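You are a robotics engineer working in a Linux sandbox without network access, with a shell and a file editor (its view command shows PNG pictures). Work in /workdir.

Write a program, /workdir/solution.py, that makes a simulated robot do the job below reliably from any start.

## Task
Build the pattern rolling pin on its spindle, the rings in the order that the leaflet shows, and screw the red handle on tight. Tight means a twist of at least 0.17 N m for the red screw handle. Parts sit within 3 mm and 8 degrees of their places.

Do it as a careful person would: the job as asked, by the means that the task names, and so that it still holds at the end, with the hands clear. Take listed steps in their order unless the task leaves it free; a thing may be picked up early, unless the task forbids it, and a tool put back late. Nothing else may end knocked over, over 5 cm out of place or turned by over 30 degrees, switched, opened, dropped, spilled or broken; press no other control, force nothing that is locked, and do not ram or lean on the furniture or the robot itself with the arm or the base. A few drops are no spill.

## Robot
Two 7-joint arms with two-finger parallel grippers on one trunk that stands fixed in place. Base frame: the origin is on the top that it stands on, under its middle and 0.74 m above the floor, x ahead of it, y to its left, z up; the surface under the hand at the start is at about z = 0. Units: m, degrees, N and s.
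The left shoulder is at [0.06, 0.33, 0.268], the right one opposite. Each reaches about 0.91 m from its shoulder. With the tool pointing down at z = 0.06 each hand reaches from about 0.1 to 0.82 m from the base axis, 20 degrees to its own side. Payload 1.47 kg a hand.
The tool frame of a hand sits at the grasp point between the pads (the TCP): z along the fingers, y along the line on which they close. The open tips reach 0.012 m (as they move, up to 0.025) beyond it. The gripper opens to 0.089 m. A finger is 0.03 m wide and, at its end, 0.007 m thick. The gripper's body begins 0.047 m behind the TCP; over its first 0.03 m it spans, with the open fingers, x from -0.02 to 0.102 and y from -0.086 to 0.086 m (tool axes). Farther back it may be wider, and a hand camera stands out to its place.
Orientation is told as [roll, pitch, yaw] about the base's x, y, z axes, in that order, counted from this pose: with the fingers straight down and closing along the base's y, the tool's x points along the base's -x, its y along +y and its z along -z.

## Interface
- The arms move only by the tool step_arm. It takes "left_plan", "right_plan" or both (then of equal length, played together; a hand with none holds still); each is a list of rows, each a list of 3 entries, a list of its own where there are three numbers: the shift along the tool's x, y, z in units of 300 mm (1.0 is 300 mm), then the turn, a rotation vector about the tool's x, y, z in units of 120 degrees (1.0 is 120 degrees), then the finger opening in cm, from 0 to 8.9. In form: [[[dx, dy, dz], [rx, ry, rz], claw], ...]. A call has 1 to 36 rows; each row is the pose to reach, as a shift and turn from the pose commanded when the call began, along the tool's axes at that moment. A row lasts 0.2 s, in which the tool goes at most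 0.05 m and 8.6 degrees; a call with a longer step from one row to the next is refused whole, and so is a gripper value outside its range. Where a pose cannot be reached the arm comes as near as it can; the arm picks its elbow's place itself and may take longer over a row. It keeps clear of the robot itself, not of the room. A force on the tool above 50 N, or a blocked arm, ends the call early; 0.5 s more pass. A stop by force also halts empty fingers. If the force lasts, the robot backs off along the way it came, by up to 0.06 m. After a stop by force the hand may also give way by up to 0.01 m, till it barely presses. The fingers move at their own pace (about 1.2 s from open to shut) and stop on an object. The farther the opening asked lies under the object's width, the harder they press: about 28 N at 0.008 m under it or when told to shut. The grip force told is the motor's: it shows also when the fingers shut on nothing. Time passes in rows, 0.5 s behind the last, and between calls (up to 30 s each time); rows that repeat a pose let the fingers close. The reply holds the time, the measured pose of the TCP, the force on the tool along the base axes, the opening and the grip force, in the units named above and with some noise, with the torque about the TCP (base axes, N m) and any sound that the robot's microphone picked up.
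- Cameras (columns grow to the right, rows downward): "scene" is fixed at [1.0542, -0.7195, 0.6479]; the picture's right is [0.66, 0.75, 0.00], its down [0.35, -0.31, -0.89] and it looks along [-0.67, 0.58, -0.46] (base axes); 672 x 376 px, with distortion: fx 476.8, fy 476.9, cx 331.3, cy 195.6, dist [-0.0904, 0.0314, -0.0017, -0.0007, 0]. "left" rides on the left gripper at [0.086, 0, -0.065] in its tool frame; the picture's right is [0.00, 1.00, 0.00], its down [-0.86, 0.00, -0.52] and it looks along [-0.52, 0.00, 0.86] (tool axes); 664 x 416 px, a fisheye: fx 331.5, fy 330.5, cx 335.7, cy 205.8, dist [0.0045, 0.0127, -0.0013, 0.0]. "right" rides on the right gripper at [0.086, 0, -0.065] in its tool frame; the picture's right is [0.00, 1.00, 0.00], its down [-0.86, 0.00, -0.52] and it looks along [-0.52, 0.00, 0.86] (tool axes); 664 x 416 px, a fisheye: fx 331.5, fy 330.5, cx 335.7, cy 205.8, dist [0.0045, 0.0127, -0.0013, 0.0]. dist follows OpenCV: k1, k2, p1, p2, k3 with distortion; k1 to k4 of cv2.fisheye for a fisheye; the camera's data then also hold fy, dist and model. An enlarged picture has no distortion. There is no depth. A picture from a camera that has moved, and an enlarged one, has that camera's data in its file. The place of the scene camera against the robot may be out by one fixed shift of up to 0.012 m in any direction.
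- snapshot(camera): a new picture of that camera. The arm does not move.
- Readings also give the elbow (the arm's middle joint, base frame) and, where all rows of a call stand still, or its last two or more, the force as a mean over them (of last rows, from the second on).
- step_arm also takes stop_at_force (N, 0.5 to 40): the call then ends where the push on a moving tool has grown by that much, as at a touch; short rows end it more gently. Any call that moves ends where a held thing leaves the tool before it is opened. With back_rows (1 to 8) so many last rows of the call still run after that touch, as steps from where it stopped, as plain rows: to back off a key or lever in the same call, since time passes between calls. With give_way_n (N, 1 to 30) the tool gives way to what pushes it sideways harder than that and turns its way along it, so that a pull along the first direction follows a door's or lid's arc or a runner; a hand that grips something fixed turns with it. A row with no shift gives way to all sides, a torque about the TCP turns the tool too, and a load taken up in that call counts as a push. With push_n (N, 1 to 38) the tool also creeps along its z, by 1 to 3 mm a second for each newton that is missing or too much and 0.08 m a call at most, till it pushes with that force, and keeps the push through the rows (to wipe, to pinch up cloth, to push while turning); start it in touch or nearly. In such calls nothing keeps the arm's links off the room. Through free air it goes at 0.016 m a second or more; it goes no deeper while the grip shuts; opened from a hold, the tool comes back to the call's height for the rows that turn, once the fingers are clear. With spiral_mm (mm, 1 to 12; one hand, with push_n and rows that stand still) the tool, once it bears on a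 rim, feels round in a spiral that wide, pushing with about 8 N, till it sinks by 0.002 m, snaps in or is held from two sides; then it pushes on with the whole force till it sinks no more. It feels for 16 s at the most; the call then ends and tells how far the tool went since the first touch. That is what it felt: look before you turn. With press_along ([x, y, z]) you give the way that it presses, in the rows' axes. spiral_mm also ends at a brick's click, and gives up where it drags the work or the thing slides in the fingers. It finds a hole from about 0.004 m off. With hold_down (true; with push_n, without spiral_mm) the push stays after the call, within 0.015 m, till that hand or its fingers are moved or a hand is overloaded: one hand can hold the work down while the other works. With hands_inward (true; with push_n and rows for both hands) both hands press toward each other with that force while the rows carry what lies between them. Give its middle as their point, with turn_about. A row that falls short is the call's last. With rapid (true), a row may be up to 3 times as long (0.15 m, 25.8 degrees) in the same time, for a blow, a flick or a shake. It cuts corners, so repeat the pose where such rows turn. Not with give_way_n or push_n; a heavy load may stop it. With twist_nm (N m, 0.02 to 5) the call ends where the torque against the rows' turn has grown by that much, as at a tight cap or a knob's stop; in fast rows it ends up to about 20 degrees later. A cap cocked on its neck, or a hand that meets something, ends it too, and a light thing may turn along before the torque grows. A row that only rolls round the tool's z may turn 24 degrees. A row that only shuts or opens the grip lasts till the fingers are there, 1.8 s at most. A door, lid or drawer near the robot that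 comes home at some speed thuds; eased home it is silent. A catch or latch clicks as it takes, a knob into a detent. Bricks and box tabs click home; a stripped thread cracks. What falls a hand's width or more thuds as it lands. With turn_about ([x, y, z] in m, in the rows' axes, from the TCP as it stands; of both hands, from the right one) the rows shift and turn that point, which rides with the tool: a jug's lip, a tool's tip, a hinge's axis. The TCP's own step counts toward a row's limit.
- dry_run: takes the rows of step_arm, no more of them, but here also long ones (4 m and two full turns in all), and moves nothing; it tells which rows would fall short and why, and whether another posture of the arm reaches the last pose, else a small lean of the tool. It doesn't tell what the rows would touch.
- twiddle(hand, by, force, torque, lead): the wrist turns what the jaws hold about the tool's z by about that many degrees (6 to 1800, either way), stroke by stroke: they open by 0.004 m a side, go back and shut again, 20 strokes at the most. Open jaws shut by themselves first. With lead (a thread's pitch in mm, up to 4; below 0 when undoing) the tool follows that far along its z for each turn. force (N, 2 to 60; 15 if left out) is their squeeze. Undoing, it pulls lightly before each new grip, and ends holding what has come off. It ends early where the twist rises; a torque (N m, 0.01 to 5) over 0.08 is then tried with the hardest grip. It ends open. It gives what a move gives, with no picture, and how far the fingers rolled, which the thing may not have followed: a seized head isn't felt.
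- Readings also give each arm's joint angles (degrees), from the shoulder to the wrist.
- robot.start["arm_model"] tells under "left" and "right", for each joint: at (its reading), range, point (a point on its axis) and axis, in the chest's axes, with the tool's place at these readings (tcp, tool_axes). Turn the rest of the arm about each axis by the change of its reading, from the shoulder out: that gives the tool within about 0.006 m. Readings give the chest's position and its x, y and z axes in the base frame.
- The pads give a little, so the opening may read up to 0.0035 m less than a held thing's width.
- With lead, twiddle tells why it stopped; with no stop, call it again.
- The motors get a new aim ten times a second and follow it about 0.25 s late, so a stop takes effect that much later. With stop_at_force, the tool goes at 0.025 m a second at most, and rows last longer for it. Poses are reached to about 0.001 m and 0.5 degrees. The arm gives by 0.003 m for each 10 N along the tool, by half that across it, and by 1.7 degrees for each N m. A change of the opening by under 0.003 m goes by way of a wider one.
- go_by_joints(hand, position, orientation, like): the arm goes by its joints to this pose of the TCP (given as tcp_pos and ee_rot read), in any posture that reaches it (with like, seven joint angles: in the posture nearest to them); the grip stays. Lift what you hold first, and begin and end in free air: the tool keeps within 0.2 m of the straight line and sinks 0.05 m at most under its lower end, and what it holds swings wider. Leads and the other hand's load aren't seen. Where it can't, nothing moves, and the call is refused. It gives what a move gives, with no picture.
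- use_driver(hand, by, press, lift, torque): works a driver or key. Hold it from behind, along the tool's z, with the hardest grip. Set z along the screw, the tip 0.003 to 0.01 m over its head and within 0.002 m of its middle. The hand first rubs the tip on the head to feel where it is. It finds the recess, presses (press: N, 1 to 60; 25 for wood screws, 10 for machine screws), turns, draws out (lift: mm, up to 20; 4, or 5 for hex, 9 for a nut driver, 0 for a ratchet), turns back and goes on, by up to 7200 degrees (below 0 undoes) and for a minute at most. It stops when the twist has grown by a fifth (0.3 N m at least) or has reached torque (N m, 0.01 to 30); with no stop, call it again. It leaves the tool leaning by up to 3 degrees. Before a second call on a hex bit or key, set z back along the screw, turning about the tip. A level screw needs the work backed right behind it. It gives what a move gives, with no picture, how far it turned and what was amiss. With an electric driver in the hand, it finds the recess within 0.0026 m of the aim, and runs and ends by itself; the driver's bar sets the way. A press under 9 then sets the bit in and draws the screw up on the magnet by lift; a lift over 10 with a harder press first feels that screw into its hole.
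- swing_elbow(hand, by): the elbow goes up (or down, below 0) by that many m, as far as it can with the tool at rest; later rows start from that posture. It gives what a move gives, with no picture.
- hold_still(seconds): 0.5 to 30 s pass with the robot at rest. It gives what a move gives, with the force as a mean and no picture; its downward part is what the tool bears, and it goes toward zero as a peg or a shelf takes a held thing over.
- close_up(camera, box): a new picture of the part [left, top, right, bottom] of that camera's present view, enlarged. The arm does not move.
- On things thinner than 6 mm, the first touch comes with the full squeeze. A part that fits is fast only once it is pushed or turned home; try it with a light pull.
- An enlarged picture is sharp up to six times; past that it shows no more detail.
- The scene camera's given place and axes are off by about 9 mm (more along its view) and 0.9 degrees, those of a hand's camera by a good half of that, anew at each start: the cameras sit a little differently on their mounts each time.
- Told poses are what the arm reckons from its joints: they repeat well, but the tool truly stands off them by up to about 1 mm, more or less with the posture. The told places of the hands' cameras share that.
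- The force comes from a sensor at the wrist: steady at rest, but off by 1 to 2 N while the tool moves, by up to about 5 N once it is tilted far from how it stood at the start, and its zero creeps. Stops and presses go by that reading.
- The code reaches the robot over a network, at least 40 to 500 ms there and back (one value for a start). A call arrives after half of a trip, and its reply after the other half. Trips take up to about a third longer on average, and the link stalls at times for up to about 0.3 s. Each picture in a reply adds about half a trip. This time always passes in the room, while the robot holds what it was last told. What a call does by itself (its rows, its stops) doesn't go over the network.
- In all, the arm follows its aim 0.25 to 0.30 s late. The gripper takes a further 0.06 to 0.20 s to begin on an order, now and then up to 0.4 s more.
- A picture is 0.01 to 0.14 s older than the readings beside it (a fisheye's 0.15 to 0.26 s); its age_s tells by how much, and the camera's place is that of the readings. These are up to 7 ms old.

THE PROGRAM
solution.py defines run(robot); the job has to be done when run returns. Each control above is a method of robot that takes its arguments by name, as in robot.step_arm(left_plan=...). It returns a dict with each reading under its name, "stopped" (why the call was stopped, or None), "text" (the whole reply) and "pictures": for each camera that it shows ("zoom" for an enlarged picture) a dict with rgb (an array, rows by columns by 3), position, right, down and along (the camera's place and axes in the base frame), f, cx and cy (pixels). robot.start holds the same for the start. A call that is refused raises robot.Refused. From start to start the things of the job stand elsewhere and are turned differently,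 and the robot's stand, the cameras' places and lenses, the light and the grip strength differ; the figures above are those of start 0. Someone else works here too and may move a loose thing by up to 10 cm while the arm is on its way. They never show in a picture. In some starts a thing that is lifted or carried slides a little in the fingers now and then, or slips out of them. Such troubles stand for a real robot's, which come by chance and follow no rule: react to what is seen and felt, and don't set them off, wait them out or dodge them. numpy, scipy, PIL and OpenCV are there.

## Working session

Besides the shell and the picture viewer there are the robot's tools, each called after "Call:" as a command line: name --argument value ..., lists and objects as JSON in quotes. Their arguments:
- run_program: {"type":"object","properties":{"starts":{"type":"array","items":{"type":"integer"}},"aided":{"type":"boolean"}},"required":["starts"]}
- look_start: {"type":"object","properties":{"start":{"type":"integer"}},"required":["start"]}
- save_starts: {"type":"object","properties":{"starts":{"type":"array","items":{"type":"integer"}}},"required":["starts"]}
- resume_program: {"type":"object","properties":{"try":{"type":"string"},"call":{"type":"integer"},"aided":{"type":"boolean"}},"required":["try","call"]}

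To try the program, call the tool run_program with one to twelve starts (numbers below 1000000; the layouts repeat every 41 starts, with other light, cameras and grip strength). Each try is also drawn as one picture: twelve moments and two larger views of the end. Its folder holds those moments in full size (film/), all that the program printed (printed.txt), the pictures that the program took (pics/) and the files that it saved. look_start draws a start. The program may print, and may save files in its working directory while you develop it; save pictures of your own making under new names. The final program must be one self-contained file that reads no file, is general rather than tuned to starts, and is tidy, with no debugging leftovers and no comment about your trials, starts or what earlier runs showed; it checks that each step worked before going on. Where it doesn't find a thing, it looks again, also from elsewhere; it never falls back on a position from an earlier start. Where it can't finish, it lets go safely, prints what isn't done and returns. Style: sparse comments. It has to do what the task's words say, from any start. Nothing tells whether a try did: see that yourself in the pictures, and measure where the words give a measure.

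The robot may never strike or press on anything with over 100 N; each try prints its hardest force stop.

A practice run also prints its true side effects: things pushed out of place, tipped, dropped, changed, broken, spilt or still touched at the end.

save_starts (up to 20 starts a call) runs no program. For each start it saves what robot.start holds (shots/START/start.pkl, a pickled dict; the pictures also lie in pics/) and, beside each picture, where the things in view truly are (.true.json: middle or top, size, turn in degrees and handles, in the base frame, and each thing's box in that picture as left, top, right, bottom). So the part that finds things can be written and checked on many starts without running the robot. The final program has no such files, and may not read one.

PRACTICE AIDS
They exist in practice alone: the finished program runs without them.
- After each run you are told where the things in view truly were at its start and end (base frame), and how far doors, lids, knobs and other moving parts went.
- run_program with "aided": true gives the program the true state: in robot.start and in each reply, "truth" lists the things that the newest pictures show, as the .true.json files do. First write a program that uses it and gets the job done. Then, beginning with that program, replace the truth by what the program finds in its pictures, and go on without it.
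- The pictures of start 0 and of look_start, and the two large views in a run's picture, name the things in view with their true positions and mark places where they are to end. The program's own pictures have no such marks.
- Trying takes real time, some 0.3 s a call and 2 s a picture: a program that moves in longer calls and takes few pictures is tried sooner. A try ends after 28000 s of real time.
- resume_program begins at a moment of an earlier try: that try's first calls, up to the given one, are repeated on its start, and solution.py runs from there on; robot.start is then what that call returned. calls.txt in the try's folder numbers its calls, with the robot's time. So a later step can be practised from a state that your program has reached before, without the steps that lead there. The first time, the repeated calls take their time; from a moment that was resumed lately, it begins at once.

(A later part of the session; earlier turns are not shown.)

```bash
cd /workdir; cat src/i_job.py; cat dev/wrap.py dev/stand.py
```

```text
# ---------------------------------------------------------------- looking about

class Lookout:
    def __init__(self, robot):
        self.robot, self.room, self.survey = robot, Room(), Survey()
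        self.hands = left, right = [Hand(robot, name, self.room, self.survey) for name in ("left", "right")]
        left.other, right.other = right, left
        self.builder, self.needed, self.sought = right, KIT.copy(), None
        self.table = np.zeros(GROUND.shape[:2], bool)
        self.focus = np.array([0.35, 0.0])

    def get_bearings(self):
        """Finds the leaflet and the wall before an arm goes anywhere."""
        room, hand = self.room, self.builder
        scene, *views = (View(self.robot.start["pictures"][name]) for name in ("scene", "left", "right"))
        for roll in steps(-135, 135, 90):
            leaflet, score = find_leaflet([scene, *views])
            if score > 1.0:
                break
            hand.travel(np.r_[hand.q[:6], roll])
            views.append(hand.snapshot())
        self.table = find_table(views)
        if score <= 1.0 or not self.table.any():
            raise Stuck("the leaflet is not to be seen")
        room.leaflet, room.wall = leaflet, find_wall(self.table, leaflet)
        self.builder = min(self.hands, key=lambda h: h.kin.shoulder @ room.wall[0] + 0.2 * (h is not hand))
        guess = next((pose for pose in map(find_spindle, [*views, scene]) if pose is not None), None)
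        self.focus = self.focus if guess is None else guess[:2]

    def send(self, hand, posture):
        """Sends a hand to a posture, once the other arm has made way for that and for the stretch below it."""
        busy = hand.kin.balls(posture, hand.body(WIDE))[0][::3]
        busy = np.r_[busy, busy - 0.08 * UP]
        places = [part.xy for part in self.room.parts] + list(self.focus + circle(0.2, 8)[0][:, :2])
        if hand.other.parked:
            busy = np.r_[busy, hand.kin.balls(hand.q, hand.body())[0][::3]]
        try:
            hand.other.park(busy, places)
        except Trouble:
            hand.park(hand.other.kin.balls(hand.other.q, hand.other.body())[0][::3], [hand.other.p])
            hand.other.park(busy, places)
        hand.travel(posture)

    def go_to_best(self, hand, options, **limits):
        """Goes to the first pose of the best option; gives its label."""
        found = hand.choose(options, skip=(hand.other,), **limits)
        if not found:
            raise Trouble(f"the {hand.name} arm reaches none of the poses")
        self.send(hand, found[1])
        return found[2]

    def identify(self, hand, view, point, solid):
        """The part that a picture shows about a point; one that is known already is given as it is."""
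        room, distance, measure = self.room, norm(point - view.eye), measure_solid if solid else measure_holed
        leeway = 0.003 + 0.012 * distance if self.survey.settled(hand.camera) else 0.028
        fellows = [p for p in room.parts if solid == (p.kind if p.kind == "handle" or p.on_edge else None)]
        known = min(fellows, key=lambda p: norm(p.xy - view.onto(point, p.middle[2])[:2]), default=None)
        missing = self.needed - Counter(p.kind for p in room.parts)
        if distance < 0.25:
            part = measure(view, point, room, solid)
        elif known and norm(known.xy - view.onto(point, known.middle[2])[:2]) < 0.028:
            part = measure(view, point, room, known.kind)
        elif distance < 1.7 * view.eye[2] and (missing[solid] if solid else missing):
            view = hand.close_up(point + circle(0.06, 8)[0])
            part = measure(view, point, room, solid)
        else:
            part = None
        if part is None or not self.needed[part.kind]:
            return None
        top = part.middle + (not solid) * part.height / 2 * UP
        if known and (known.kind, known.pitch) == (part.kind, part.pitch) and norm(known.xy - part.xy) < leeway:
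            known.yaw += wrap(part.yaw - known.yaw, np.pi if part.lying else np.pi / 2)
            part = known
        else:
            room.parts = [p for p in room.parts if norm(p.xy - part.xy) > 0.028 and (p.kind != part.kind or KIT[p.kind] > 1)]
            room.parts.append(part)
        self.survey.add(hand.camera, view, part, top, 3 if solid else 1)
        return part

    def observe(self, hand):
        """Brings the room up to date with what a hand's camera shows; gives the view and the parts in it."""
        room, view = self.room, hand.snapshot()
        if room.spindle is None:
            pose = find_spindle(view)
            room.spindle = None if pose is None else Spindle(pose, pose[2])
        for part in list(room.parts):
            face = part.middle + circle(0.004 if part.kind == "handle" or part.on_edge else 0.013, 12)[0]
            if self.survey.settled(hand.camera) and is_table(view.sample(face)).all() and not room.hides(view.eye, face).any():
                room.parts.remove(part)
        seen = []
        for solid in dict.fromkeys([None, self.sought, "handle"]):
            if solid in (None, "handle") or self.needed[solid] > sum(p.kind == solid and not p.on_edge for p in room.parts):
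                for point in spot_parts(view, solid):
                    sight = view.onto(point, np.array([0.014, 0.03, 0.045]))
                    taken = any(part.distance(sight).min() < 0.005 for part in seen)
                    if not taken and not room.hides(view.eye, sight[1 if solid else 0]):
                        seen += filter(None, [self.identify(hand, view, point, solid)])
        self.survey.adjust()
        self.table |= find_table([view])
        return view, seen

    def search(self, content, focus, reach):
        """Looks from ever new places round the focus until it is content."""
        interest = np.exp(-(norm(GROUND - at(focus, 0)) / reach) ** 2) + 0.01
        interest *= (self.room.from_leaflet(GROUND + 0.01 * UP) > 0) & (GROUND @ self.room.wall[0] < self.room.wall[1])
        tcps = grid(np.arange(0.1, 0.75, 0.08), spread(0.5, 0.1), [0.36, 0.46]).reshape(-1, 3)
        for hand in [self.builder] * 6 + [self.builder.other] * 3:
            if content():
                return True
            cells, worth = GROUND[::3, ::3], ndimage.uniform_filter(interest, 3)[::3, ::3]
            cells, worth = cells[worth > 0.02 * worth.max()], worth[worth > 0.02 * worth.max()]
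            steep = norm(cells - tcps[:, None]) < 1.45 * tcps[:, 2:]
            leans = [tool_axes(yaw, 0.25) for yaw in steps(0, 330, 30)]
            gains = np.array([(hand.covers(R, tcps, cells) & steep) @ worth for R in leans])
            try:
                self.go_to_best(hand, [(-8 * gains[i, j] / gains.max(), [(tcps[j], leans[i])], None)
                                       for i, j in zip(*np.nonzero(gains))], enough=20)
            except Trouble as trouble:
                print(f"Looking round: {trouble}.")
                continue
            view, _ = self.observe(hand)
            shown = hand.covers(hand.R, hand.p[None], GROUND.reshape(-1, 3)).reshape(interest.shape)
            shown &= norm(GROUND - hand.p) < 1.45 * hand.p[2]
            interest[shown] *= np.where(is_table(view.sample(GROUND[shown])), 0.03, 0.4)
        return content()

    def survey_spindle(self):
        """Looks at the spindle from several sides, which also shows how the camera sits."""
        room = self.room
        if not self.search(lambda: room.spindle, self.focus, 0.35):
            raise Stuck("the spindle is not to be seen")
        spindle, yaws = room.spindle, []
        self.focus = spindle.xy
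        over = [(0, [(at(spindle.xy, z), tool_axes(yaw)) for z in (0.33, 0.26, 0.19)], None) for yaw in steps(0, 270, 90)]
        if not self.builder.choose(over, skip=(spindle, self.builder.other)):
            self.builder = self.builder.other
        hand = self.builder
        for side in np.radians([0, 120, -120, 60, -60, 180]):
            options = [(abs(yaw - side), [(at(at(spindle.xy, 0) - 0.05 * heading(yaw), 0.31), tool_axes(yaw))], None)
                       for yaw in side + steps(-30, 30, 15)]
            try:
                self.go_to_best(hand, options)
            except Trouble as trouble:
                print(f"Looking at the spindle: {trouble}.")
                continue
            self.observe(hand)
            view = hand.close_up(at(spindle.xy, 0.02) + circle(0.1, 8)[0])
            pose = measure_spindle(view, np.r_[spindle.xy, spindle.yaw])
            if pose is not None:
                yaws.append(pose[2])
                self.survey.add(hand.camera, view, spindle, at(pose, PLATE[2] / 2))
                self.survey.adjust()
                spindle.yaw = np.mean(yaws)
            if len(yaws) == 3:
                break
        if len(yaws) < 2:
            raise Stuck("the spindle cannot be measured")
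        room.wall = find_wall(self.table, room.leaflet)

    def read_order(self):
        leaflet, hand = self.room.leaflet, self.builder
        sheet = placed(on_sheet(grid([-0.25, 0.25], [-0.03, 0.32]).reshape(-1, 2)), leaflet)
        panels = placed(on_sheet(step_places()), leaflet)
        facing = turn("z", leaflet[2]) @ [0, -np.sin(SHEET_LEAN), np.cos(SHEET_LEAN)]
        tcps = grid(np.arange(0.1, 0.85, 0.06), spread(0.48, 0.06), [0.32, 0.42]).reshape(-1, 3)
        squint = np.arccos(unit(tcps[:, None] - panels) @ facing).max(1)
        tried = []
        for _ in range(5):
            options = []
            for R in (tool_axes(leaflet[2] + yaw, tilt) for yaw in steps(30, 150, 20) for tilt in steps(-45, 0, 15)):
                for i in np.nonzero(hand.covers(R, tcps, panels).all(1) & (squint < 1.2))[0]:
                    penalty = 3 * squint[i] + 3 * norm(tcps[i] - panels).max() + 3 * sum(norm(tcps[i] - p) < 0.15 for p in tried)
                    options.append((penalty, [(tcps[i], R)], tcps[i]))
            try:
                tried.append(self.go_to_best(hand, options, enough=20))
                order = read_leaflet(hand.close_up(sheet), leaflet)
            except Trouble as trouble:
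                print(f"Reading the leaflet: {trouble}.")
                order = None
            order = order or read_leaflet(View(enlarge(self.robot, "scene", View(self.robot.start["pictures"]["scene"]), sheet)), leaflet)
            if order:
                return order
        raise Stuck("the leaflet cannot be read")


# ================= DEV =================
import pickle,time,traceback,sys
np.set_printoptions(precision=4,suppress=True,linewidth=200)
def kind_of(n):
    for k in ('spacer','disc','handle')+RINGS:
        if k in n: return k
class Log:
    def __init__(s,robot): s.r=robot;s.start=robot.start;s.Refused=robot.Refused;s.n=0;s.log={};s.truth=robot.start.get('truth');s.t=0;s.f=open('dev.txt','w')
    def say(s,*a): print('#%d %.0fs'%(s.n,s.t),*a,file=s.f,flush=True)
    def __getattr__(s,name):
        def f(**kw):
            try: r=getattr(s.r,name)(**kw)
            except s.Refused as e:
                s.say('REFUSED',name,e,np.round(kw.get('like',0)));raise
            s.n+=1;s.t=r.get('clock',s.t)
            if r.get('pictures'): s.truth=r.get('truth')
            s.log[s.n]=(name,kw,{k:({c:{a:b for a,b in p.items() if a!='rgb'} for c,p in v.items()} if k=='pictures' else v) for k,v in r.items() if k!='text'})
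            ex={k:v for k,v in r.items() if not k.startswith(('left_','right_','chest','text','clock','truth','pictures','left joints','right joints','stopped in','taken','stops so','head pan')) and v is not None}
            if ex and name not in('close_up','snapshot'): s.say('  ',name,str(ex)[:170])
            if name=='go_by_joints':
                d=np.array(r[kw['hand']+'_joint angles'])-kw['like']
                if abs(d).max()>20: s.say('   like off',d.round())
            return r
        return f
LOG=None
def nearest_true(kind,P):
    c=[t for t in (LOG.truth or []) if kind_of(t['name'])==kind]
    return min(c,key=lambda t:norm(np.array(t['centre'])-P),default=None)
def err(kind,middle,axes):
    t=nearest_true(kind,middle)
    if not t: return ''
    return 'err %s yaw %.1f truetilt %s'%(((middle-t['centre'])*1000).round(1),np.degrees(wrap(np.arctan2(axes[1,0],axes[0,0])-np.radians(t['yaw']),np.pi/2)),t['tilt'])
def hook(cls,name,after=None,before=None):
    old=getattr(cls,name)
    def new(self,*a,**k):
        b=before(self,*a) if before else None
        try: r=old(self,*a,**k)
        except Trouble as e:
            LOG.say(name,'TROUBLE',e);raise
        if after: after(self,r,b,*a)
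        return r
    setattr(cls,name,new)
def _obs(self,r,b,hand):
    worst=max([(norm(np.array(nearest_true(p.kind,p.middle)['centre'])-p.middle),p.kind) for p in r[1] if nearest_true(p.kind,p.middle)],default=(0,''))
    LOG.say('observe',hand.name,hand.p.round(2),'seen',len(r[1]),'known',len(self.room.parts),'worst %.1f %s'%(worst[0]*1000,worst[1]),'fix',(self.survey.fixes[hand.camera]*1000).round(1))
hook(Job,'observe',_obs)
hook(Job,'get_bearings',lambda s,r,b:LOG.say('bearings',s.room.leaflet,s.room.wall,s.builder.name,s.focus))
hook(Job,'survey_spindle',lambda s,r,b:LOG.say('spindle',s.room.spindle.xy,np.degrees(s.room.spindle.yaw).round(1),s.builder.name,s.room.wall))
hook(Job,'read_order',lambda s,r,b:LOG.say('order',r))
hook(Job,'grasp',None,lambda s,h,p,plan:LOG.say('GRASP',h.name,p.kind,p.xy,'cost %.1f'%plan[0],np.degrees(plan[2][0][:2]).round(),plan[2][0][2],np.degrees(plan[1]).round()))
hook(Job,'set_down',lambda s,r,b,h:LOG.say('set down',s.focus))
def _ch(s,r,b):
    h=s.builder;H=h.hold
    LOG.say('hold',H.kind,'moved',((H.middle-b.middle)*1000).round(1),np.degrees(Rotation.from_matrix(H.axes@b.axes.T).as_rotvec()).round(1),err(H.kind,*H.part_pose(h.p,h.R)))
hook(Job,'check_hold',_ch,lambda s:s.builder.hold)
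hook(Job,'lower_on_tip',lambda s,r,b,*a:LOG.say('lowered to %.4f'%s.bottom(),'level %.4f'%s.room.spindle.level,s.room.spindle.xy))
hook(Job,'look_at_stack',lambda s,r,b,k,seat:LOG.say('stack',k,r[0] and ('%.4f'%r[0].floor,err(k,r[0].middle,r[0].axes))))
hook(Job,'test_twist',lambda s,r,b:LOG.say('twist',r,s.builder.p))
hook(Hand,'park',lambda s,r,b,*a:norm(b-s.q)>.05 and LOG.say('park',s.name,np.degrees(s.q).round()),lambda s,*a:s.q);hook(Job,'find_hole',lambda s,r,b,p:LOG.say('hole',r.xy,np.degrees(r.yaw).round(),nearest_true('handle',r.middle)));hook(Job,'offer');hook(Job,'thread');hook(Job,'screw')
_b=Job.build
def _build(s):
    try: _b(s)
    except (Stuck,Trouble): raise
    except Exception: traceback.print_exc(file=sys.stdout); raise
Job.build=_build
_run=run
def run(robot):
    global LOG
    LOG=Log(robot);t=time.process_time()
    try: _run(LOG)
    except Exception: traceback.print_exc(file=sys.stdout)
    finally:
        pickle.dump(LOG.log,open('log.pkl','wb'));LOG.say('cpu %.0f'%(time.process_time()-t))

_mr=Job.make_room
def make_room(self,order):
    hand=self.builder
    for kind in STAND:
      for part in [p for p in self.room.parts if p.kind==kind]:
        plan=hand.plan_grip(part,[(part.yaw+a,np.radians(t),0) for a in steps(0,330,30) for t in ((48,) if kind in RINGS else (52,))])
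        if not plan: continue
        self.grasp(hand,part,plan)
        part.yaw=plan[2][0][0]; hand.hold.axes=hand.R.T@part.axes
        for spot in self.bare_spots(hand):
            parts=[Part(kind,spot,yaw,s*np.pi/2,.004) for yaw in steps(0,340,20) for s in(1,-1)]
            o=[(0,descent(*hand.hold.tool_pose(p.middle,p.axes)),p) for p in parts]
            f=hand.choose([x for x in o if x[1][0][1][2,2]<-.4],18,width=hand.width+.018,skip=(hand.other,))
            if f: break
        if not f: self.set_down(hand); continue
        self.send(hand,f[1]); hand.move(hand.aim_p-(HOVER+.006)*UP,pace=.003,stop_at_force=3); self.let_go(hand)
        hand.move(hand.aim_p+HOVER*UP); self.room.parts.append(f[2]); f[2].fake=True; LOG.say('STOOD',kind,spot)
        break
    self.room.parts=[p for p in self.room.parts if not hasattr(p,'fake')]
    order[:]=STAND
    self.needed=Counter(STAND)+Counter(p.kind for p in self.room.parts)
    for kind in STAND:
        for _ in range(4):
            try:
                self.free_hands(); 
                if kind=='spacer': self.room.parts=[p for p in self.room.parts if p.kind!='spacer' or p.on_edge]; 
                self.sought=kind
                ok=self.search(lambda:any(p.kind==kind and p.on_edge for p in self.room.parts),self.room.spindle.xy,.2)
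                LOG.say('FOUND',kind,ok,[(p.xy,np.degrees(p.yaw)) for p in self.room.parts if p.on_edge])
                if ok: self.shift([p for p in self.room.parts if p.kind==kind and p.on_edge][0]); self.search(lambda:next(it),self.focus,.1) if (it:=iter([0,1,1])) else 0
                break
            except Trouble as t: print(kind,t)
    raise Stuck('test over')
Job.make_room=make_room
```

```bash
cd /workdir; cat src/j_build.py
```

```text
# ---------------------------------------------------------------- the job

def grips_for(part, tilts=(0.0,), shifts=(0.0,), step=10):
    step = 180 if part.lying else 90 if part.kind == "handle" else step
    return [(part.yaw + part.on_edge * np.pi / 2 + yaw, tilt, shift) for tilt in tilts for shift in shifts for yaw in steps(0, 360 - step, step)]


def righting_grips(part):
    """Grips on a fallen handle that lean so far that it can be set down a quarter turn nearer to upright."""
    ahead, back, shift = (52, -33, 0.008) if part.lying else (60, -40, 0)
    return [(part.yaw, np.radians(ahead), shift), (part.yaw + np.pi, np.radians(back), -shift)]


class Job(Lookout):
    def grasp(self, hand, part, plan):
        _, posture, (grip, width) = plan
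        hand.failed_grips.append((part.xy, grip[1]))
        self.send(hand, posture)
        hand.move(opening=max(width, 0.06))
        self.focus, aim, yaw = part.xy, part.xy, part.yaw
        if part not in self.observe(hand)[1] and (part not in self.room.parts or not hand.blind_to(part, hand.p, hand.R)):
            self.forget(part)
            hand.shunned.append(hand.q)
            raise Trouble("it is no longer where it was")
        if part.kind == "handle" or part.on_edge:
            grip = (grip[0] + part.yaw - yaw, *grip[1:])
        if hand.room_for(part, grip, width) < -0.001 or norm(part.xy - aim) > 0.012:
            raise Trouble("there is no room for the fingers")
        p, R = grip_pose(part, *grip)
        hand.move(p + HOVER * UP, R, width)
        hand.move(p, pace=0.01, stop_at_force=6)
        self.forget(part)
        if hand.p[2] > p[2] + 0.003:
            raise Trouble("the fingers met something")
        self.shut(hand, part)
        hand.failed_grips.pop()
        hand.move(hand.aim_p + HOVER * UP)

    @staticmethod
    def shut(hand, part):
        hand.move(opening=part.span - 0.012, rest=1)
        if not -0.005 < hand.width - part.span < 0.004 + 0.004 * part.lying:
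            raise Trouble("the fingers did not get it")
        hand.hold = Hold(part.kind, (part.middle, part.axes), (hand.p, hand.R))

    def forget(self, part):
        self.room.parts = [p for p in self.room.parts if p is not part]

    def let_go(self, hand):
        hand.hold = None
        hand.move(opening=hand.width + 0.018, rest=1)

    def withdraw(self, hand):
        """Raises a hand clear of the table and the spindle."""
        spindle = self.room.spindle
        on_spindle = spindle and norm(hand.p[:2] - spindle.xy) < 0.03
        z = max(TIP_Z, spindle.level) + (0.09 if hand.hold else 0.05) if on_spindle else 0.085
        if hand.p[2] < z - 0.005:
            hand.move(at(hand.aim_p, z))

    def bare_spots(self, hand):
        room, spots = self.room, []
        bare = GROUND[ndimage.binary_erosion(ndimage.binary_closing(self.table, iterations=4), iterations=7)][::3]
        free = np.minimum(room.gap(bare + 0.005 * UP), 0.08)
        cost = norm(bare - at(room.spindle.xy, 0)) + 0.5 * norm(bare - at(hand.p, 0)) - 8 * free
        for spot in bare[free > 0.04][cost[free > 0.04].argsort()]:
            if len(spots) < 40 and all(norm(spot - other) > 0.05 for other in spots):
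                spots.append(spot)
        return spots

    def plan_set_down(self, hand):
        """The (cost, posture above it, part) for a spot where the builder can take it up again; upright, if the grip allows."""
        hold, spots = hand.hold, self.bare_spots(hand)
        for pitch in (0.0, np.pi / 2 if hold.kind == "handle" else TOPPLING):
            for spot in spots:
                parts = [Part(hold.kind, spot, yaw, pitch) for yaw in steps(0, 340, 20)]
                options = [(0, descent(*hold.tool_pose(part.middle, part.axes)), part) for part in parts]
                options = [option for option in options if option[1][0][1][2, 2] < -0.4]
                fallen = pitch == np.pi / 2
                if fallen:
                    options = [option for option in options if self.builder.plan_grip(option[2], righting_grips(option[2]))]
                found = hand.choose(options, 18, width=hand.width + 0.018, skip=(hand.other,))
                upright = found and Part(hold.kind, spot, found[2].yaw)
                if found and (fallen or self.builder.plan_grip(upright, grips_for(upright, step=45))):
                    return found
        raise Trouble("there is no free spot for it")

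    def set_down(self, hand):
        _, posture, part = self.plan_set_down(hand)
        self.send(hand, posture)
        self.focus = part.xy
        hand.move(hand.aim_p - (HOVER + 0.006) * UP, pace=0.01, stop_at_force=4)
        self.let_go(hand)
        if part.on_edge:
            hand.move(hand.aim_p - 0.035 * hand.R[:, 2], pace=0.008)
            part = Part(part.kind, part.middle - 0.5 * part.radius * heading(part.yaw))
        self.room.parts.append(part)
        hand.move(hand.aim_p + HOVER * UP)

    def find_hole(self, part):
        """Looks at an end of the lying handle; gives the part with its axis pointing away from the threaded end."""
        options = []
        for swerve in steps(-40, 40, 20):
            for yaw in part.yaw + swerve + steps(0, 180, 180):
                options += [(abs(swerve) + abs(tilt) + 4 * z, [(at(part.middle - 0.7 * z * heading(yaw), z), tool_axes(yaw, tilt))], None)
                            for tilt in steps(-20, 20, 20) for z in (0.09, 0.14, 0.2)]
        options = [option for option in options if not self.builder.blind_to(part, *option[1][0])]
        hand = next((h for h in (self.builder, self.builder.other) if h.choose(options, 1, skip=(h.other,))), self.builder)
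        self.go_to_best(hand, options)
        hand.move(opening=WIDE)
        part = next((p for p in self.observe(hand)[1] if p.lying), None)
        if part is None:
            self.room.parts = [p for p in self.room.parts if not p.lying]
            raise Trouble("it does not lie where it seemed to")
        view = hand.close_up(part.middle + circle(0.05, 8)[0])
        side = np.sign((view.eye - part.middle) @ part.axes[:, 2])
        part.yaw += np.pi * (end_is_holed(view, part, side) == (side > 0))
        return part

    def shift(self, part):
        """Moves a part to a better spot, or rights it, with whichever hand and lean can get at it."""
        stages = [(grips_for(part, steps(0, 30, 15)), 0.009), (grips_for(part, np.radians([-20, -10, 40, 50])), 0.009),
                  (grips_for(part, steps(-30, 50, 10), (-0.007, 0, 0.007), 5), 0.005)]
        for grips, play in ([(righting_grips(part), 0.009)] if part.pitch and not part.on_edge else []) + stages:
            plans = [(hand.plan_grip(part, grips, play), hand) for hand in self.hands]
            plans = [(plan[0] + (hand is not self.builder), hand, plan) for plan, hand in plans if plan]
            if plans:
                _, hand, plan = min(plans, key=first)
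                self.grasp(hand, part, plan)
                self.set_down(hand)
                return True
        return False

    def make_room(self, order):
        """Moves the parts that the growing stack would shut in before their turn comes."""
        spindle = self.room.spindle
        levels = dict(zip(order, FOOT_Z + np.cumsum([0] + [SIZES[kind][1] for kind in order])))
        for part in [p for p in self.room.parts if norm(p.xy - spindle.xy) < 0.15]:
            spindle.level = levels[part.kind]
            shut_in = not self.builder.plan_grip(part, grips_for(part))
            spindle.level = FOOT_Z
            try:
                if shut_in and part in self.room.parts:
                    self.free_hands()
                    self.shift(part)
            except Trouble as trouble:
                print(f"Making room: {trouble}.")

    def pick(self, kind):
        """Gets a part of that kind into the builder's hand, with the fingers straight down."""
        room, hand, self.sought = self.room, self.builder, kind
        for _ in range(6):
            if not self.search(lambda: any(p.kind == kind for p in room.parts), self.focus, 0.15):
                raise Stuck(f"no {kind} part is to be seen")
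            parts = [p for p in room.parts if p.kind == kind]
            plans = [(hand.plan_grip(part, grips_for(part)), part) for part in parts if part.pitch == 0]
            plans = [(plan[0], part, plan) for plan, part in plans if plan]
            if plans:
                return self.grasp(hand, *min(plans, key=first)[1:])
            parts = [self.find_hole(part) if part.lying and not part.on_edge else part for part in parts]
            neighbours = [p for p in room.parts if p.kind != kind and norm(p.xy - parts[0].xy) < 0.11]
            if not any(map(self.shift, parts + sorted(neighbours, key=lambda p: norm(p.xy - parts[0].xy)))):
                break
        raise Trouble("no hand can get at it")

    def on_axis(self, bottom, yaw, offset=(0, 0)):
        """The tool's pose that has the held part in line with the spindle, with its lower face at a height."""
        hold = self.builder.hold
        return hold.tool_pose(at(self.room.spindle.xy + offset, bottom + SIZES[hold.kind][1] / 2), turn("z", yaw))

    def bottom(self):
        hand = self.builder
        return hand.hold.part_pose(hand.p, hand.R)[0][2] - SIZES[hand.hold.kind][1] / 2

    def check_hold(self):
        hand = self.builder
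        kind, (middle, axes) = hand.hold.kind, hand.hold.part_pose(hand.p, hand.R)
        view = hand.close_up(middle + grid(*[[-0.032, 0.032]] * 3).reshape(-1, 3))
        pose = measure_held(view, kind, middle, axes, hand.R[:, 1])
        if pose is None:
            raise Trouble("it does not sit in the fingers as it should")
        hand.hold = Hold(kind, pose, (hand.p, hand.R))
        if hand.hold.axes[2, 2] > -np.cos(0.3):
            raise Trouble("it has tipped in the fingers")

    def offer(self):
        """Brings the held part over the tip, its hole in line with the shaft; gives its yaw."""
        spindle = self.room.spindle
        options = [(0, [self.on_axis(z, yaw) for z in (0.262, 0.215, max(spindle.level, 0.17))], yaw)
                   for yaw in spindle.yaw + steps(0, 270, 90)]
        self.focus = spindle.xy
        return self.go_to_best(self.builder, options, width=self.builder.width + 0.018, touch=(spindle,))

    def lower_on_tip(self, yaw, depth, force):
        """Lowers the held part until it touches or is at a depth; where it meets the tip, it tries beside that."""
        hand = self.builder
        for offset in [(0, 0), *circle(0.0015, 5)[0][:, :2], *circle(0.003, 7)[0][:, :2]]:
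            self.check_hold()
            hand.move(*self.on_axis(TIP_Z + 0.006, yaw, offset))
            for push, pace in ((force, 0.008), (1.7 * force, 0.002)):
                hand.move(*self.on_axis(depth(), yaw, offset), pace=pace, stop_at_force=push)
                if self.bottom() < TIP_Z - 0.005:
                    return
            hand.move(*self.on_axis(TIP_Z + 0.015, yaw, offset))
        raise Trouble("its hole does not find the tip")

    def thread(self):
        hand, spindle = self.builder, self.room.spindle

        def depth():
            below_tcp = hand.p[2] - self.bottom()
            return max(spindle.level - 0.003, TIP_Z + 0.004 - PALM - below_tcp)

        yaw = self.offer()
        self.lower_on_tip(yaw, depth, 6)
        for twist in np.radians([0, 7, -7, 14, -14, 25, -25, 38, -38]):
            if self.bottom() < max(spindle.level + 0.0035, depth() + 0.004):
                self.let_go(hand)
                return self.withdraw(hand)
            hand.move(*self.on_axis(SHOULDER_Z + 0.004, yaw + twist))
            hand.move(*self.on_axis(depth(), yaw + twist), pace=0.008, stop_at_force=6)
        raise Trouble("it does not go on to the square shaft")

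    def look_at_stack(self, kind, seat):
        """The part of that kind on top of the stack, or None if three looks do not show it; and the view of it."""
        hand, spindle = self.builder, self.room.spindle
        shaft = np.concatenate([at(spindle.xy, z) + circle(0.04, 8)[0] for z in (seat, TIP_Z + SIZES[kind][1])])
        spans = [(seat - 0.002, seat + 0.002), (seat, TIP_Z)][kind == "handle":]
        for again in range(3):
            if again or norm(hand.p[:2] - spindle.xy) > 0.02:
                self.go_to_best(hand, [(0, [(at(spindle.xy, 0.33), tool_axes(hand.yaw + yaw))], None) for yaw in steps(50, 310, 20)])
            view = hand.close_up(shaft)
            part = next(filter(None, (measure_on_spindle(view, kind, spindle, *span) for span in spans)), None)
            if part:
                break
        return part, view

    def take_on_spindle(self, part):
        hand = self.builder
        p, R = grip_pose(part, part.yaw + (np.pi / 2) * round(wrap(hand.yaw - part.yaw) / (np.pi / 2)), 0.0, 0.0)
        hand.move(at(p, hand.aim_p[2]), R, 2 * part.radius + 0.018)
        if p[2] < TIP_Z + 0.004 - PALM or not hand.move(p, pace=0.01, stop_at_force=6):
            raise Trouble("it is caught on the spindle, out of the fingers' reach")
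        self.shut(hand, part)

    def fit(self, kind):
        """Gets a ring, a spacer or the disc down on to the stack."""
        hand, spindle, offered, threaded = self.builder, self.room.spindle, False, False
        for _ in range(14):
            try:
                self.free_hands()
                part, view = self.look_at_stack(kind, spindle.level) if offered else (None, None)
                if part and part.floor < spindle.level + 0.004:
                    self.survey.add(hand.camera, view, spindle, view.onto(part.middle, spindle.level + part.height / 2))
                    self.survey.adjust()
                    spindle.level += part.height
                    return
                if part:
                    self.take_on_spindle(part)
                    threaded = False
                    self.withdraw(hand)
                elif threaded:
                    raise Trouble("it cannot be made out on the stack")
                else:
                    offered = False
                    self.pick(kind)
                    offered = True
                self.thread()
                threaded = True
            except Trouble as trouble:
                print(f"The {kind} part: {trouble}.")
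        raise Stuck(f"the {kind} part could not be fitted")

    def spin(self, by):
        """Turns the handle on its thread; gives the degrees that it went and whether the twist rose."""
        hand = self.builder
        hand.hold = None
        reply = hand.call("twiddle", hand=hand.name, by=by, lead=np.sign(by) * THREAD_PITCH * 1000, force=20, torque=TIGHT)
        hand.opening = hand.width
        return abs(reply.get("fingers rolled", 0)), bool(reply["stopped"])

    def screw(self):
        """Screws the handle home; where it binds before that, it is turned back and started anew."""
        hand, turns = self.builder, (self.bottom() - SHOULDER_Z) / THREAD_PITCH
        for _ in range(3):
            rolled, risen = 0, False
            while not risen and rolled < 360 * (turns + 3):
                went, risen = self.spin(1080)
                rolled += max(went, 90)
            if not risen or rolled > 360 * (turns - 2.5):
                break
            self.spin(-min(rolled + 180, 1800))
        tight = risen and self.test_twist()
        self.let_go(hand)
        self.withdraw(hand)
        return tight

    def test_twist(self):
        """Whether the handle holds against a twist; the spindle is then eased back to the middle of its play."""
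        hand = self.builder
        hand.move(at(self.room.spindle.xy, hand.p[2]), tool_axes(hand.yaw), rest=1)
        idle = hand.torque[2]
        hand.move(opening=0.005, rest=1)
        for _ in range(14):
            if hand.torque[2] - idle > 0.8 * TIGHT:
                hand.move(R=hand.aim_R @ turn("z", -np.radians(4.5)))
                return True
            hand.move(R=hand.aim_R @ turn("z", np.radians(1)), rest=1)
        return False

    def fasten(self):
        """Screws the handle on; once it has been turned it is never pulled, as the spindle would come with it."""
        spindle, offered, tight = self.room.spindle, False, False
        stacked = spindle.level
        for _ in range(12):
            try:
                self.free_hands()
                part = self.look_at_stack("handle", SHOULDER_Z)[0] if offered else None
                if part and tight and part.floor < SHOULDER_Z + 0.003:
                    return
                if part:
                    self.take_on_spindle(part)
                else:
                    offered, spindle.level = False, stacked
                    self.pick("handle")
                    offered = True
                    self.lower_on_tip(self.offer(), lambda: SHOULDER_Z - 0.004, 4)
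                spindle.level = TIP_Z + 0.047
                tight = self.screw()
            except Trouble as trouble:
                print(f"The handle: {trouble}.")
        raise Stuck("the handle could not be screwed on tight")

    def free_hands(self):
        for hand in self.hands:
            if not hand.parked:
                if not hand.hold and hand.opening < hand.width + 0.002 and hand.width < 0.05:
                    self.focus = hand.p[:2]
                    self.let_go(hand)
                self.withdraw(hand)
            if hand.hold:
                self.set_down(hand)

    def stand_clear(self):
        """Leaves the hands empty and away from the work; what cannot be set down elsewhere is lowered where it is."""
        for _ in range(3):
            try:
                self.free_hands()
                if self.room.spindle:
                    self.builder.park(at(self.room.spindle.xy, 0) + np.linspace(0, 0.3, 7)[:, None] * UP, [self.room.spindle.xy])
                return
            except Trouble as trouble:
                print(f"Standing clear: {trouble}.")
        for hand in self.hands:
            with suppress(Trouble):
                if hand.hold:
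                    hand.move(at(hand.p, 0), pace=0.02, stop_at_force=4)
                    self.let_go(hand)
                    hand.move(hand.aim_p + HOVER * UP)

    def build(self):
        self.get_bearings()
        self.survey_spindle()
        if not self.search(lambda: not KIT - Counter(p.kind for p in self.room.parts), self.room.spindle.xy, 0.35):
            print("Some parts have not been seen yet.")
        order = self.read_order()
        print("The leaflet's order:", ", ".join(order))
        self.make_room(order)
        for kind in order:
            self.fasten() if kind == "handle" else self.fit(kind)
            self.needed[kind] -= 1


def run(robot):
    job = Job(robot)
    try:
        job.build()
        print("The rolling pin is built and its handle is tight.")
    except Exception as reason:
        print(f"Not done: {reason}. Not fitted: {', '.join(job.needed.elements())}.")
    job.stand_clear()
```

```bash
cd /workdir; cat dev/lib.py dev/sub.py dev/dry.py dev/dryall.sh dev/tr.sh dev/edge.py dev/mock.py
```

```text
import glob
exec(''.join(open(f).read() for f in sorted(glob.glob('/workdir/src/[a-z]_*.py')))); exec(open('/workdir/dev/mock.py').read())
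def sub(f,a,b):
    f='/workdir/src/'+f if '/' not in f else f
    s=open(f).read(); assert s.count(a)==1,(f,a,s.count(a)); open(f,'w').write(s.replace(a,b))
def subfn(f,name,new,indent='    '):
    """replace a whole def (with decorators left alone)"""
    import re
    f='/workdir/src/'+f
    s=open(f).read()
    m=re.search(r'^'+indent+r'def '+name+r'\(.*?(?=^\n+'+(indent+r'(?:def |@)|^\n+\S' if indent else r'\S')+r'|\Z)',s,re.S|re.M)
    assert m,(f,name)
    open(f,'w').write(s[:m.start()]+new.lstrip('\n')+s[m.end():])
"""kinematic dry run of the planner with true places; usage: dry.py starts..."""
exec(open('/workdir/dev/lib.py').read())
import io,contextlib,traceback
class Fake:
    class Refused(Exception): pass
    def __init__(s,n):
        s.start=Mock(n).start; s.calls=0
        s.kin={h:Kinematics(s.start['arm_model'][h],s.start['chest position']) for h in('left','right')}
        s.q={h:np.radians(s.start[h+'_joint angles']) for h in s.kin}; s.w={h:WIDE for h in s.kin}; s.obj={h:0 for h in s.kin}
    def reply(s):
        r={'stopped':None}; s.calls+=1
        for h in s.kin:
            p,R=s.kin[h].pose(s.q[h])
            r.update({h+'_tcp_pos':p,h+'_ee_rot':Rotation.from_matrix(R@TOOL_DOWN).as_euler('xyz',degrees=True),h+'_joint angles':np.degrees(s.q[h]),h+'_grip_width':s.w[h],h+'_torque':np.zeros(3)})
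        return r
    def go_by_joints(s,hand,position,orientation,like): s.q[hand]=np.radians(like); return s.reply()
    def step_arm(s,**kw):
        for h in s.kin:
            rows=kw.get(h+'_plan')
            if rows:
                p,R=s.kin[h].pose(s.q[h])
                for d,r,w in rows:
                    q=s.kin[h].follow(s.q[h],p+R@np.array(d)*.3,R@Rotation.from_rotvec(np.array(r)*120,degrees=True).as_matrix())
                    if q is None:
                        Q=s.kin[h].solve(p+R@np.array(d)*.3,R@Rotation.from_rotvec(np.array(r)*120,degrees=True).as_matrix())
                        if abs(s.q[h][1])>.2 or not len(Q): break
                        q=Q[norm(Q-s.q[h]).argmin()]
                    s.q[h]=q; s.w[h]=max(w/100,s.obj[h])
        return s.reply()
class Dry(Job):
    def observe(s,hand): return None,list(s.room.parts)
    def check_hold(s): pass
    def find_hole(s,part):
        try: return Job.find_hole(s,part)
        except (AttributeError,KeyError): return part
    def shut(s,hand,part):
        s.robot.obj[hand.name]=2*part.radius; Job.shut(hand,part); s.robot.obj[hand.name]=2*part.radius
    def let_go(s,hand):
        s.robot.obj[hand.name]=0
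        if hand.hold and norm(hand.p[:2]-s.room.spindle.xy)<.03: s.on=hand.hold.kind
        Job.let_go(s,hand)
    def look_at_stack(s,kind,seat):
        on,s.on=getattr(s,'on',None),None
        class V:
            onto=staticmethod(lambda *a:0)
        return (Part(kind,s.room.spindle.xy,floor=seat) if on==kind else None),V
    def screw(s):
        s.let_go(s.builder); s.withdraw(s.builder); return True
    def grasp(s,hand,part,plan):
        g=plan[2][0]
        if hand is not s.builder or g[1] or g[2] or plan[0]>3: print(f'  {hand.name[0]} {part.kind} {part.xy.round(2)} c{plan[0]:.1f} t{np.degrees(g[1]):.0f} s{g[2]} q5/6 {np.degrees(plan[1][4:6]).round()}')
        return Job.grasp(s,hand,part,plan)
def dry(n,edit=None):
    j=Dry(Fake(n)); t=time.process_time()
    j.get_bearings(); leaflet=j.room.leaflet; true_room(things(n),j.room); j.survey.add=lambda *a:0
    sp=j.room.spindle; nrm=j.room.wall[0]; rel=(GROUND-at(sp.xy,0))@turn('z',sp.yaw)
    j.table=(rel[...,1]<.55)&(rel[...,1]>-.25)&(abs(rel[...,0])<.5)
    if edit: edit(j)
    j.focus=sp.xy
    over=[(0,[(at(sp.xy,z),tool_axes(yaw)) for z in (0.33,0.26,0.19)],None) for yaw in steps(0,270,90)]
    if not j.builder.choose(over,skip=(sp,j.builder.other)): j.builder=j.builder.other
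    print(n,j.builder.name,sp.xy,flush=True)
    try:
        order='green spacer yellow spacer red spacer blue spacer brown disc handle'.split()
        if not edit: j.make_room(order)
        for k in order[:-1]*(not edit): j.fit(k)
        j.fasten()
    except Stuck as e: print('  STUCK',e)
    except Exception: traceback.print_exc(file=sys.stdout)
    print('  calls',j.robot.calls,'cpu %.0f'%(time.process_time()-t),flush=True)
if __name__=='__main__':
    for n in map(int,sys.argv[1:]): dry(n)
#!/bin/sh
cd /workdir
OMP_NUM_THREADS=1 python3 dev/dry.py $(seq 0 2 39) > /tmp/dry0.txt 2>&1 &
OMP_NUM_THREADS=1 python3 dev/dry.py $(seq 1 2 39) > /tmp/dry1.txt 2>&1; wait
cat /tmp/dry0.txt /tmp/dry1.txt | uniq -c | sed 's/^ *1 //' | grep -v -E "^  calls .* cpu ([0-9]|1[0-9])$|^  [lr] .* c[0-4]\.. t(0|15|30) s0" | awk '{printf "%s%s", (/^[0-9]+ (right|left)/ ? "\n" : " |"), $0}' | tr -s ' ' | grep '|' | cut -c1-420
#!/bin/sh
# trouble context: tr.sh run [before] [after]
grep -v "like off" /workdir/runs/$1/dev.txt | sed -e 's/ fix \[.*//' -e "s/the force on the tool changed by as much.*/force/" -e 's/truetilt 0//' | cut -c1-170 | grep -B${2:-2} -A${3:-1} -E "TROUBLE|REFUSED|None"
exec(open('dev/lib.py').read())
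# on-edge detection: true hits and false alarms
out=[];tot=Counter()
kinds=sys.argv[1].split(',')
for run in sys.argv[2:]:
  for d in sorted(glob.glob(f'runs/{run}*')):
    run_=d[5:]
    if not glob.glob(d+'/log.pkl'): continue
    s=int(run_.split('start')[1])%41; L=runlog(run_); room=true_room(things(s)); room.spindle.level=.2; last=None
    for n,(name,kw,r) in L.items():
        if name not in('snapshot','close_up') or not r.get('truth') or kw['camera']=='scene': continue
        v=View(pic(run_,n),fix_at(run_,max(n-1,45),kw['camera']))
        edge=[t for t in r['truth'] if kind_of(t['name']) not in (None,'handle') and t['tilt']>60 and t['centre'][2]<.04]
        if name=='snapshot':
            flat=[Part(kind_of(t['name']),t['centre'],np.radians(t['yaw'])) for t in r['truth'] if kind_of(t['name']) and t['tilt']<20 and t['centre'][2]<.04]
            pts=[]
            for pt,k in [(pt,k) for k in kinds for pt in spot_parts(v,k)]:
                sight=v.onto(pt,np.array([.014,.03,.045]))
                if k and not room.hides(v.eye,sight[1]) and not any(p.distance(sight).min()<.005 for p in flat): pts.append((pt,k))
            last=(pts,v.eye); tot.update(k for _,k in pts if norm(_-v.eye)<1.7*v.eye[2])
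            for t in edge:
                if kind_of(t['name']) in kinds: print(run_[4:],n,'  edge in view',kind_of(t['name']),'d %.2f h %.2f'%(norm(t['centre']-v.eye),v.eye[2]),'spotted',any(k==kind_of(t['name']) and norm(v.onto(pt,.03)-t['centre'])<.035 for pt,k in pts))
        elif last and norm(last[1]-v.eye)<.001: pts=[(pt,k) for pt,k in last[0] if norm(v.project(pt)/v.size-.5)<.2]
        else: continue
        for pt,k in pts:
            if norm(pt-v.eye)>1.7*v.eye[2]: continue
            p=measure_solid(v,pt,room,k)
            if p:
                t=[t for t in edge if kind_of(t['name'])==k and norm(p.xy-t['centre'][:2])<.02]
                print(run_[4:],n,name,k,('ok %s yaw %.0f vs %s'%(((p.xy-t[0]['centre'][:2])*1000).round(1),np.degrees(p.yaw)%180,t[0]['yaw']%180)) if t else 'FALSE %s'%p.xy)
                if not t:
                    u=v.project(pt).astype(int); R=int(.06*v.picture['f']/norm(pt-v.eye)); im=np.pad(bgr(v.rgb),((R,R),(R,R),(0,0)))[u[1]:u[1]+2*R,u[0]:u[0]+2*R]; out.append(cv2.resize(im,(160,160)))
print(tot)
while len(out)%8: out.append(out[0]*0)
if out: cv2.imwrite('pics/m.png',np.vstack([np.hstack(out[i:i+8]) for i in range(0,len(out),8)]))
import pickle,sys,time,json
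sys.path.insert(0,'/workdir')
from lay2 import things
def kind_of(n):
    for k in ('spacer','disc','handle')+RINGS:
        if k in n: return k
class Mock:
    class Refused(Exception): pass
    def __init__(s,n): s.start=pickle.load(open(f'/workdir/shots/{n}/start.pkl','rb'))
def true_room(th,room=None):
    room=room or Room()
    for t in th:
        if 'spindle' in t['name']:
            room.spindle=Spindle(t['centre'],np.radians(t['yaw']))
            n=heading(room.spindle.yaw+np.pi/2);room.wall=(n,n[:2]@room.spindle.xy+0.55)
        elif 'leaflet' in t['name']:
            y=np.radians(t['yaw']);room.leaflet=np.r_[np.array(t['centre'][:2])-0.0965*heading(y+np.pi/2)[:2],y]
        else: room.parts.append(Part(kind_of(t['name']),t['centre'],np.radians(t['yaw'])))
    return room

sys.path.insert(0,'/workdir/dev')
from mont import mont
def load(f):
    j=json.load(open(f[:-4]+'.json')); j['rgb']=cv2.imread(f)[...,::-1].copy(); return j
def bgr(a): return np.ascontiguousarray(np.clip(a,0,255).astype(np.uint8)[...,::-1])
np.set_printoptions(precision=4,suppress=True,linewidth=200)
_LOGS={}
def runlog(run):
    if run not in _LOGS: _LOGS[run]=pickle.load(open(f'/workdir/runs/{run}/log.pkl','rb'))
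    return _LOGS[run]
_IDX={}
def pic(run,n):
    want=list(runlog(run)[n][2]['pictures'].values())[0]
    if run not in _IDX: _IDX[run]=[(f,json.load(open(f))) for f in sorted(glob.glob(f'/workdir/runs/{run}/pics/*.json')) if not f.endswith('true.json')]
    c=[(abs(int(f.split('/')[-1].split('_')[0])-n),f) for f,j in _IDX[run] if np.allclose(j['position'],want['position'],atol=1e-4) and abs(j['f']-want['f'])<.05 and abs(j['cx']-want['cx'])<.05]
    return load(min(c)[1][:-5]+'.png')
def fix_at(run,n,hand='right'):
    import re
    fix=np.zeros(6)
    for l in open(f'/workdir/runs/{run}/dev.txt'):
        m=re.match(r'#(\d+) \S+ observe '+hand+r'.* fix \[(.*)\]',l)
        if m and int(m[1])<=n: fix=np.array(m[2].split(),float)/1000
    return fix
```

```bash
cd /workdir; tail -40 runs/023_start8/dev.txt | cut -c1-200; cat runs/023_start8/printed.txt | tail
```

```text
#118 168s GRASP right blue [0.4926 0.1001] cost 2.8 [191.  48.] 0 [ 54.  25.  -5. 117. -96.  26. 126.]
#124 175s observe right [0.48 0.1  0.09] seen 3 known 11 worst 2.2 blue fix [ 2.2 -3.1 -1.1  1.3  2.1 -4.8]
#134 197s STOOD blue [0.45 0.07 0.  ]
#134 197s GRASP right yellow [0.3116 0.0952] cost 2.6 [165.  48.] 0 [ 83.  22.  -6. 122. -58.  58. 135.]
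#140 206s observe right [0.3  0.1  0.09] seen 3 known 11 worst 1.8 yellow fix [ 2.  -3.3 -0.9  1.2  2.5 -5.2]
#148 225s    step_arm {'stopped': "stopped in row 23 (right hand): the force on the tool changed by as much as was asked; the commanded pose now lies on the row's line, as far along as the too
#150 228s STOOD yellow [0.33 0.07 0.  ]
#156 233s observe right [ 0.42 -0.1   0.46] seen 6 known 6 worst 2.9 green fix [ 2.  -3.2 -0.9  1.3  2.6 -5.3]
#156 233s FOUND green True [(array([ 0.2609, -0.2168]), np.float64(-3.819718634205487))]
#156 233s GRASP right green [ 0.2609 -0.2168] cost 1.4 [86. 30.] 0.0 [ -1. -24.  50. 154.  -2.  64. 138.]
#162 242s observe right [ 0.26 -0.2   0.11] seen 1 known 6 worst 2.0 green fix [ 2.  -3.2 -0.9  1.3  2.6 -5.2]
#166 250s set_down TROUBLE there is no free spot for it
#166 250s set_down TROUBLE there is no free spot for it
#166 250s set_down TROUBLE there is no free spot for it
#166 250s set_down TROUBLE there is no free spot for it
#166 250s set_down TROUBLE there is no free spot for it
#166 250s set_down TROUBLE there is no free spot for it
#166 250s set_down TROUBLE there is no free spot for it
#166 250s set_down TROUBLE there is no free spot for it
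#166 250s set_down TROUBLE there is no free spot for it
#166 250s set_down TROUBLE there is no free spot for it
#166 250s set_down TROUBLE there is no free spot for it
#166 250s set_down TROUBLE there is no free spot for it
#166 250s set_down TROUBLE there is no free spot for it
#166 250s set_down TROUBLE there is no free spot for it
#166 250s set_down TROUBLE there is no free spot for it
#166 250s set_down TROUBLE there is no free spot for it
#166 250s set_down TROUBLE there is no free spot for it
#166 250s set_down TROUBLE there is no free spot for it
#166 250s set_down TROUBLE there is no free spot for it
#166 250s set_down TROUBLE there is no free spot for it
#166 250s set_down TROUBLE there is no free spot for it
#166 250s set_down TROUBLE there is no free spot for it
#166 250s set_down TROUBLE there is no free spot for it
#166 250s set_down TROUBLE there is no free spot for it
#166 250s set_down TROUBLE there is no free spot for it
#166 250s set_down TROUBLE there is no free spot for it
#166 250s set_down TROUBLE there is no free spot for it
#167 283s    step_arm {'stopped': "stopped in row 4 (right hand): the force on the tool changed by as much as was asked; the commanded pose now lies on the row's line, as far along as the tool
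#169 286s cpu 316
blue there is no free spot for it
blue there is no free spot for it
yellow there is no free spot for it
yellow there is no free spot for it
yellow there is no free spot for it
yellow there is no free spot for it
Not done: test over. Not fitted: green, spacer, spacer, spacer, spacer, disc, brown, blue, yellow, red, handle.
Standing clear: there is no free spot for it.
Standing clear: there is no free spot for it.
Standing clear: there is no free spot for it.
```

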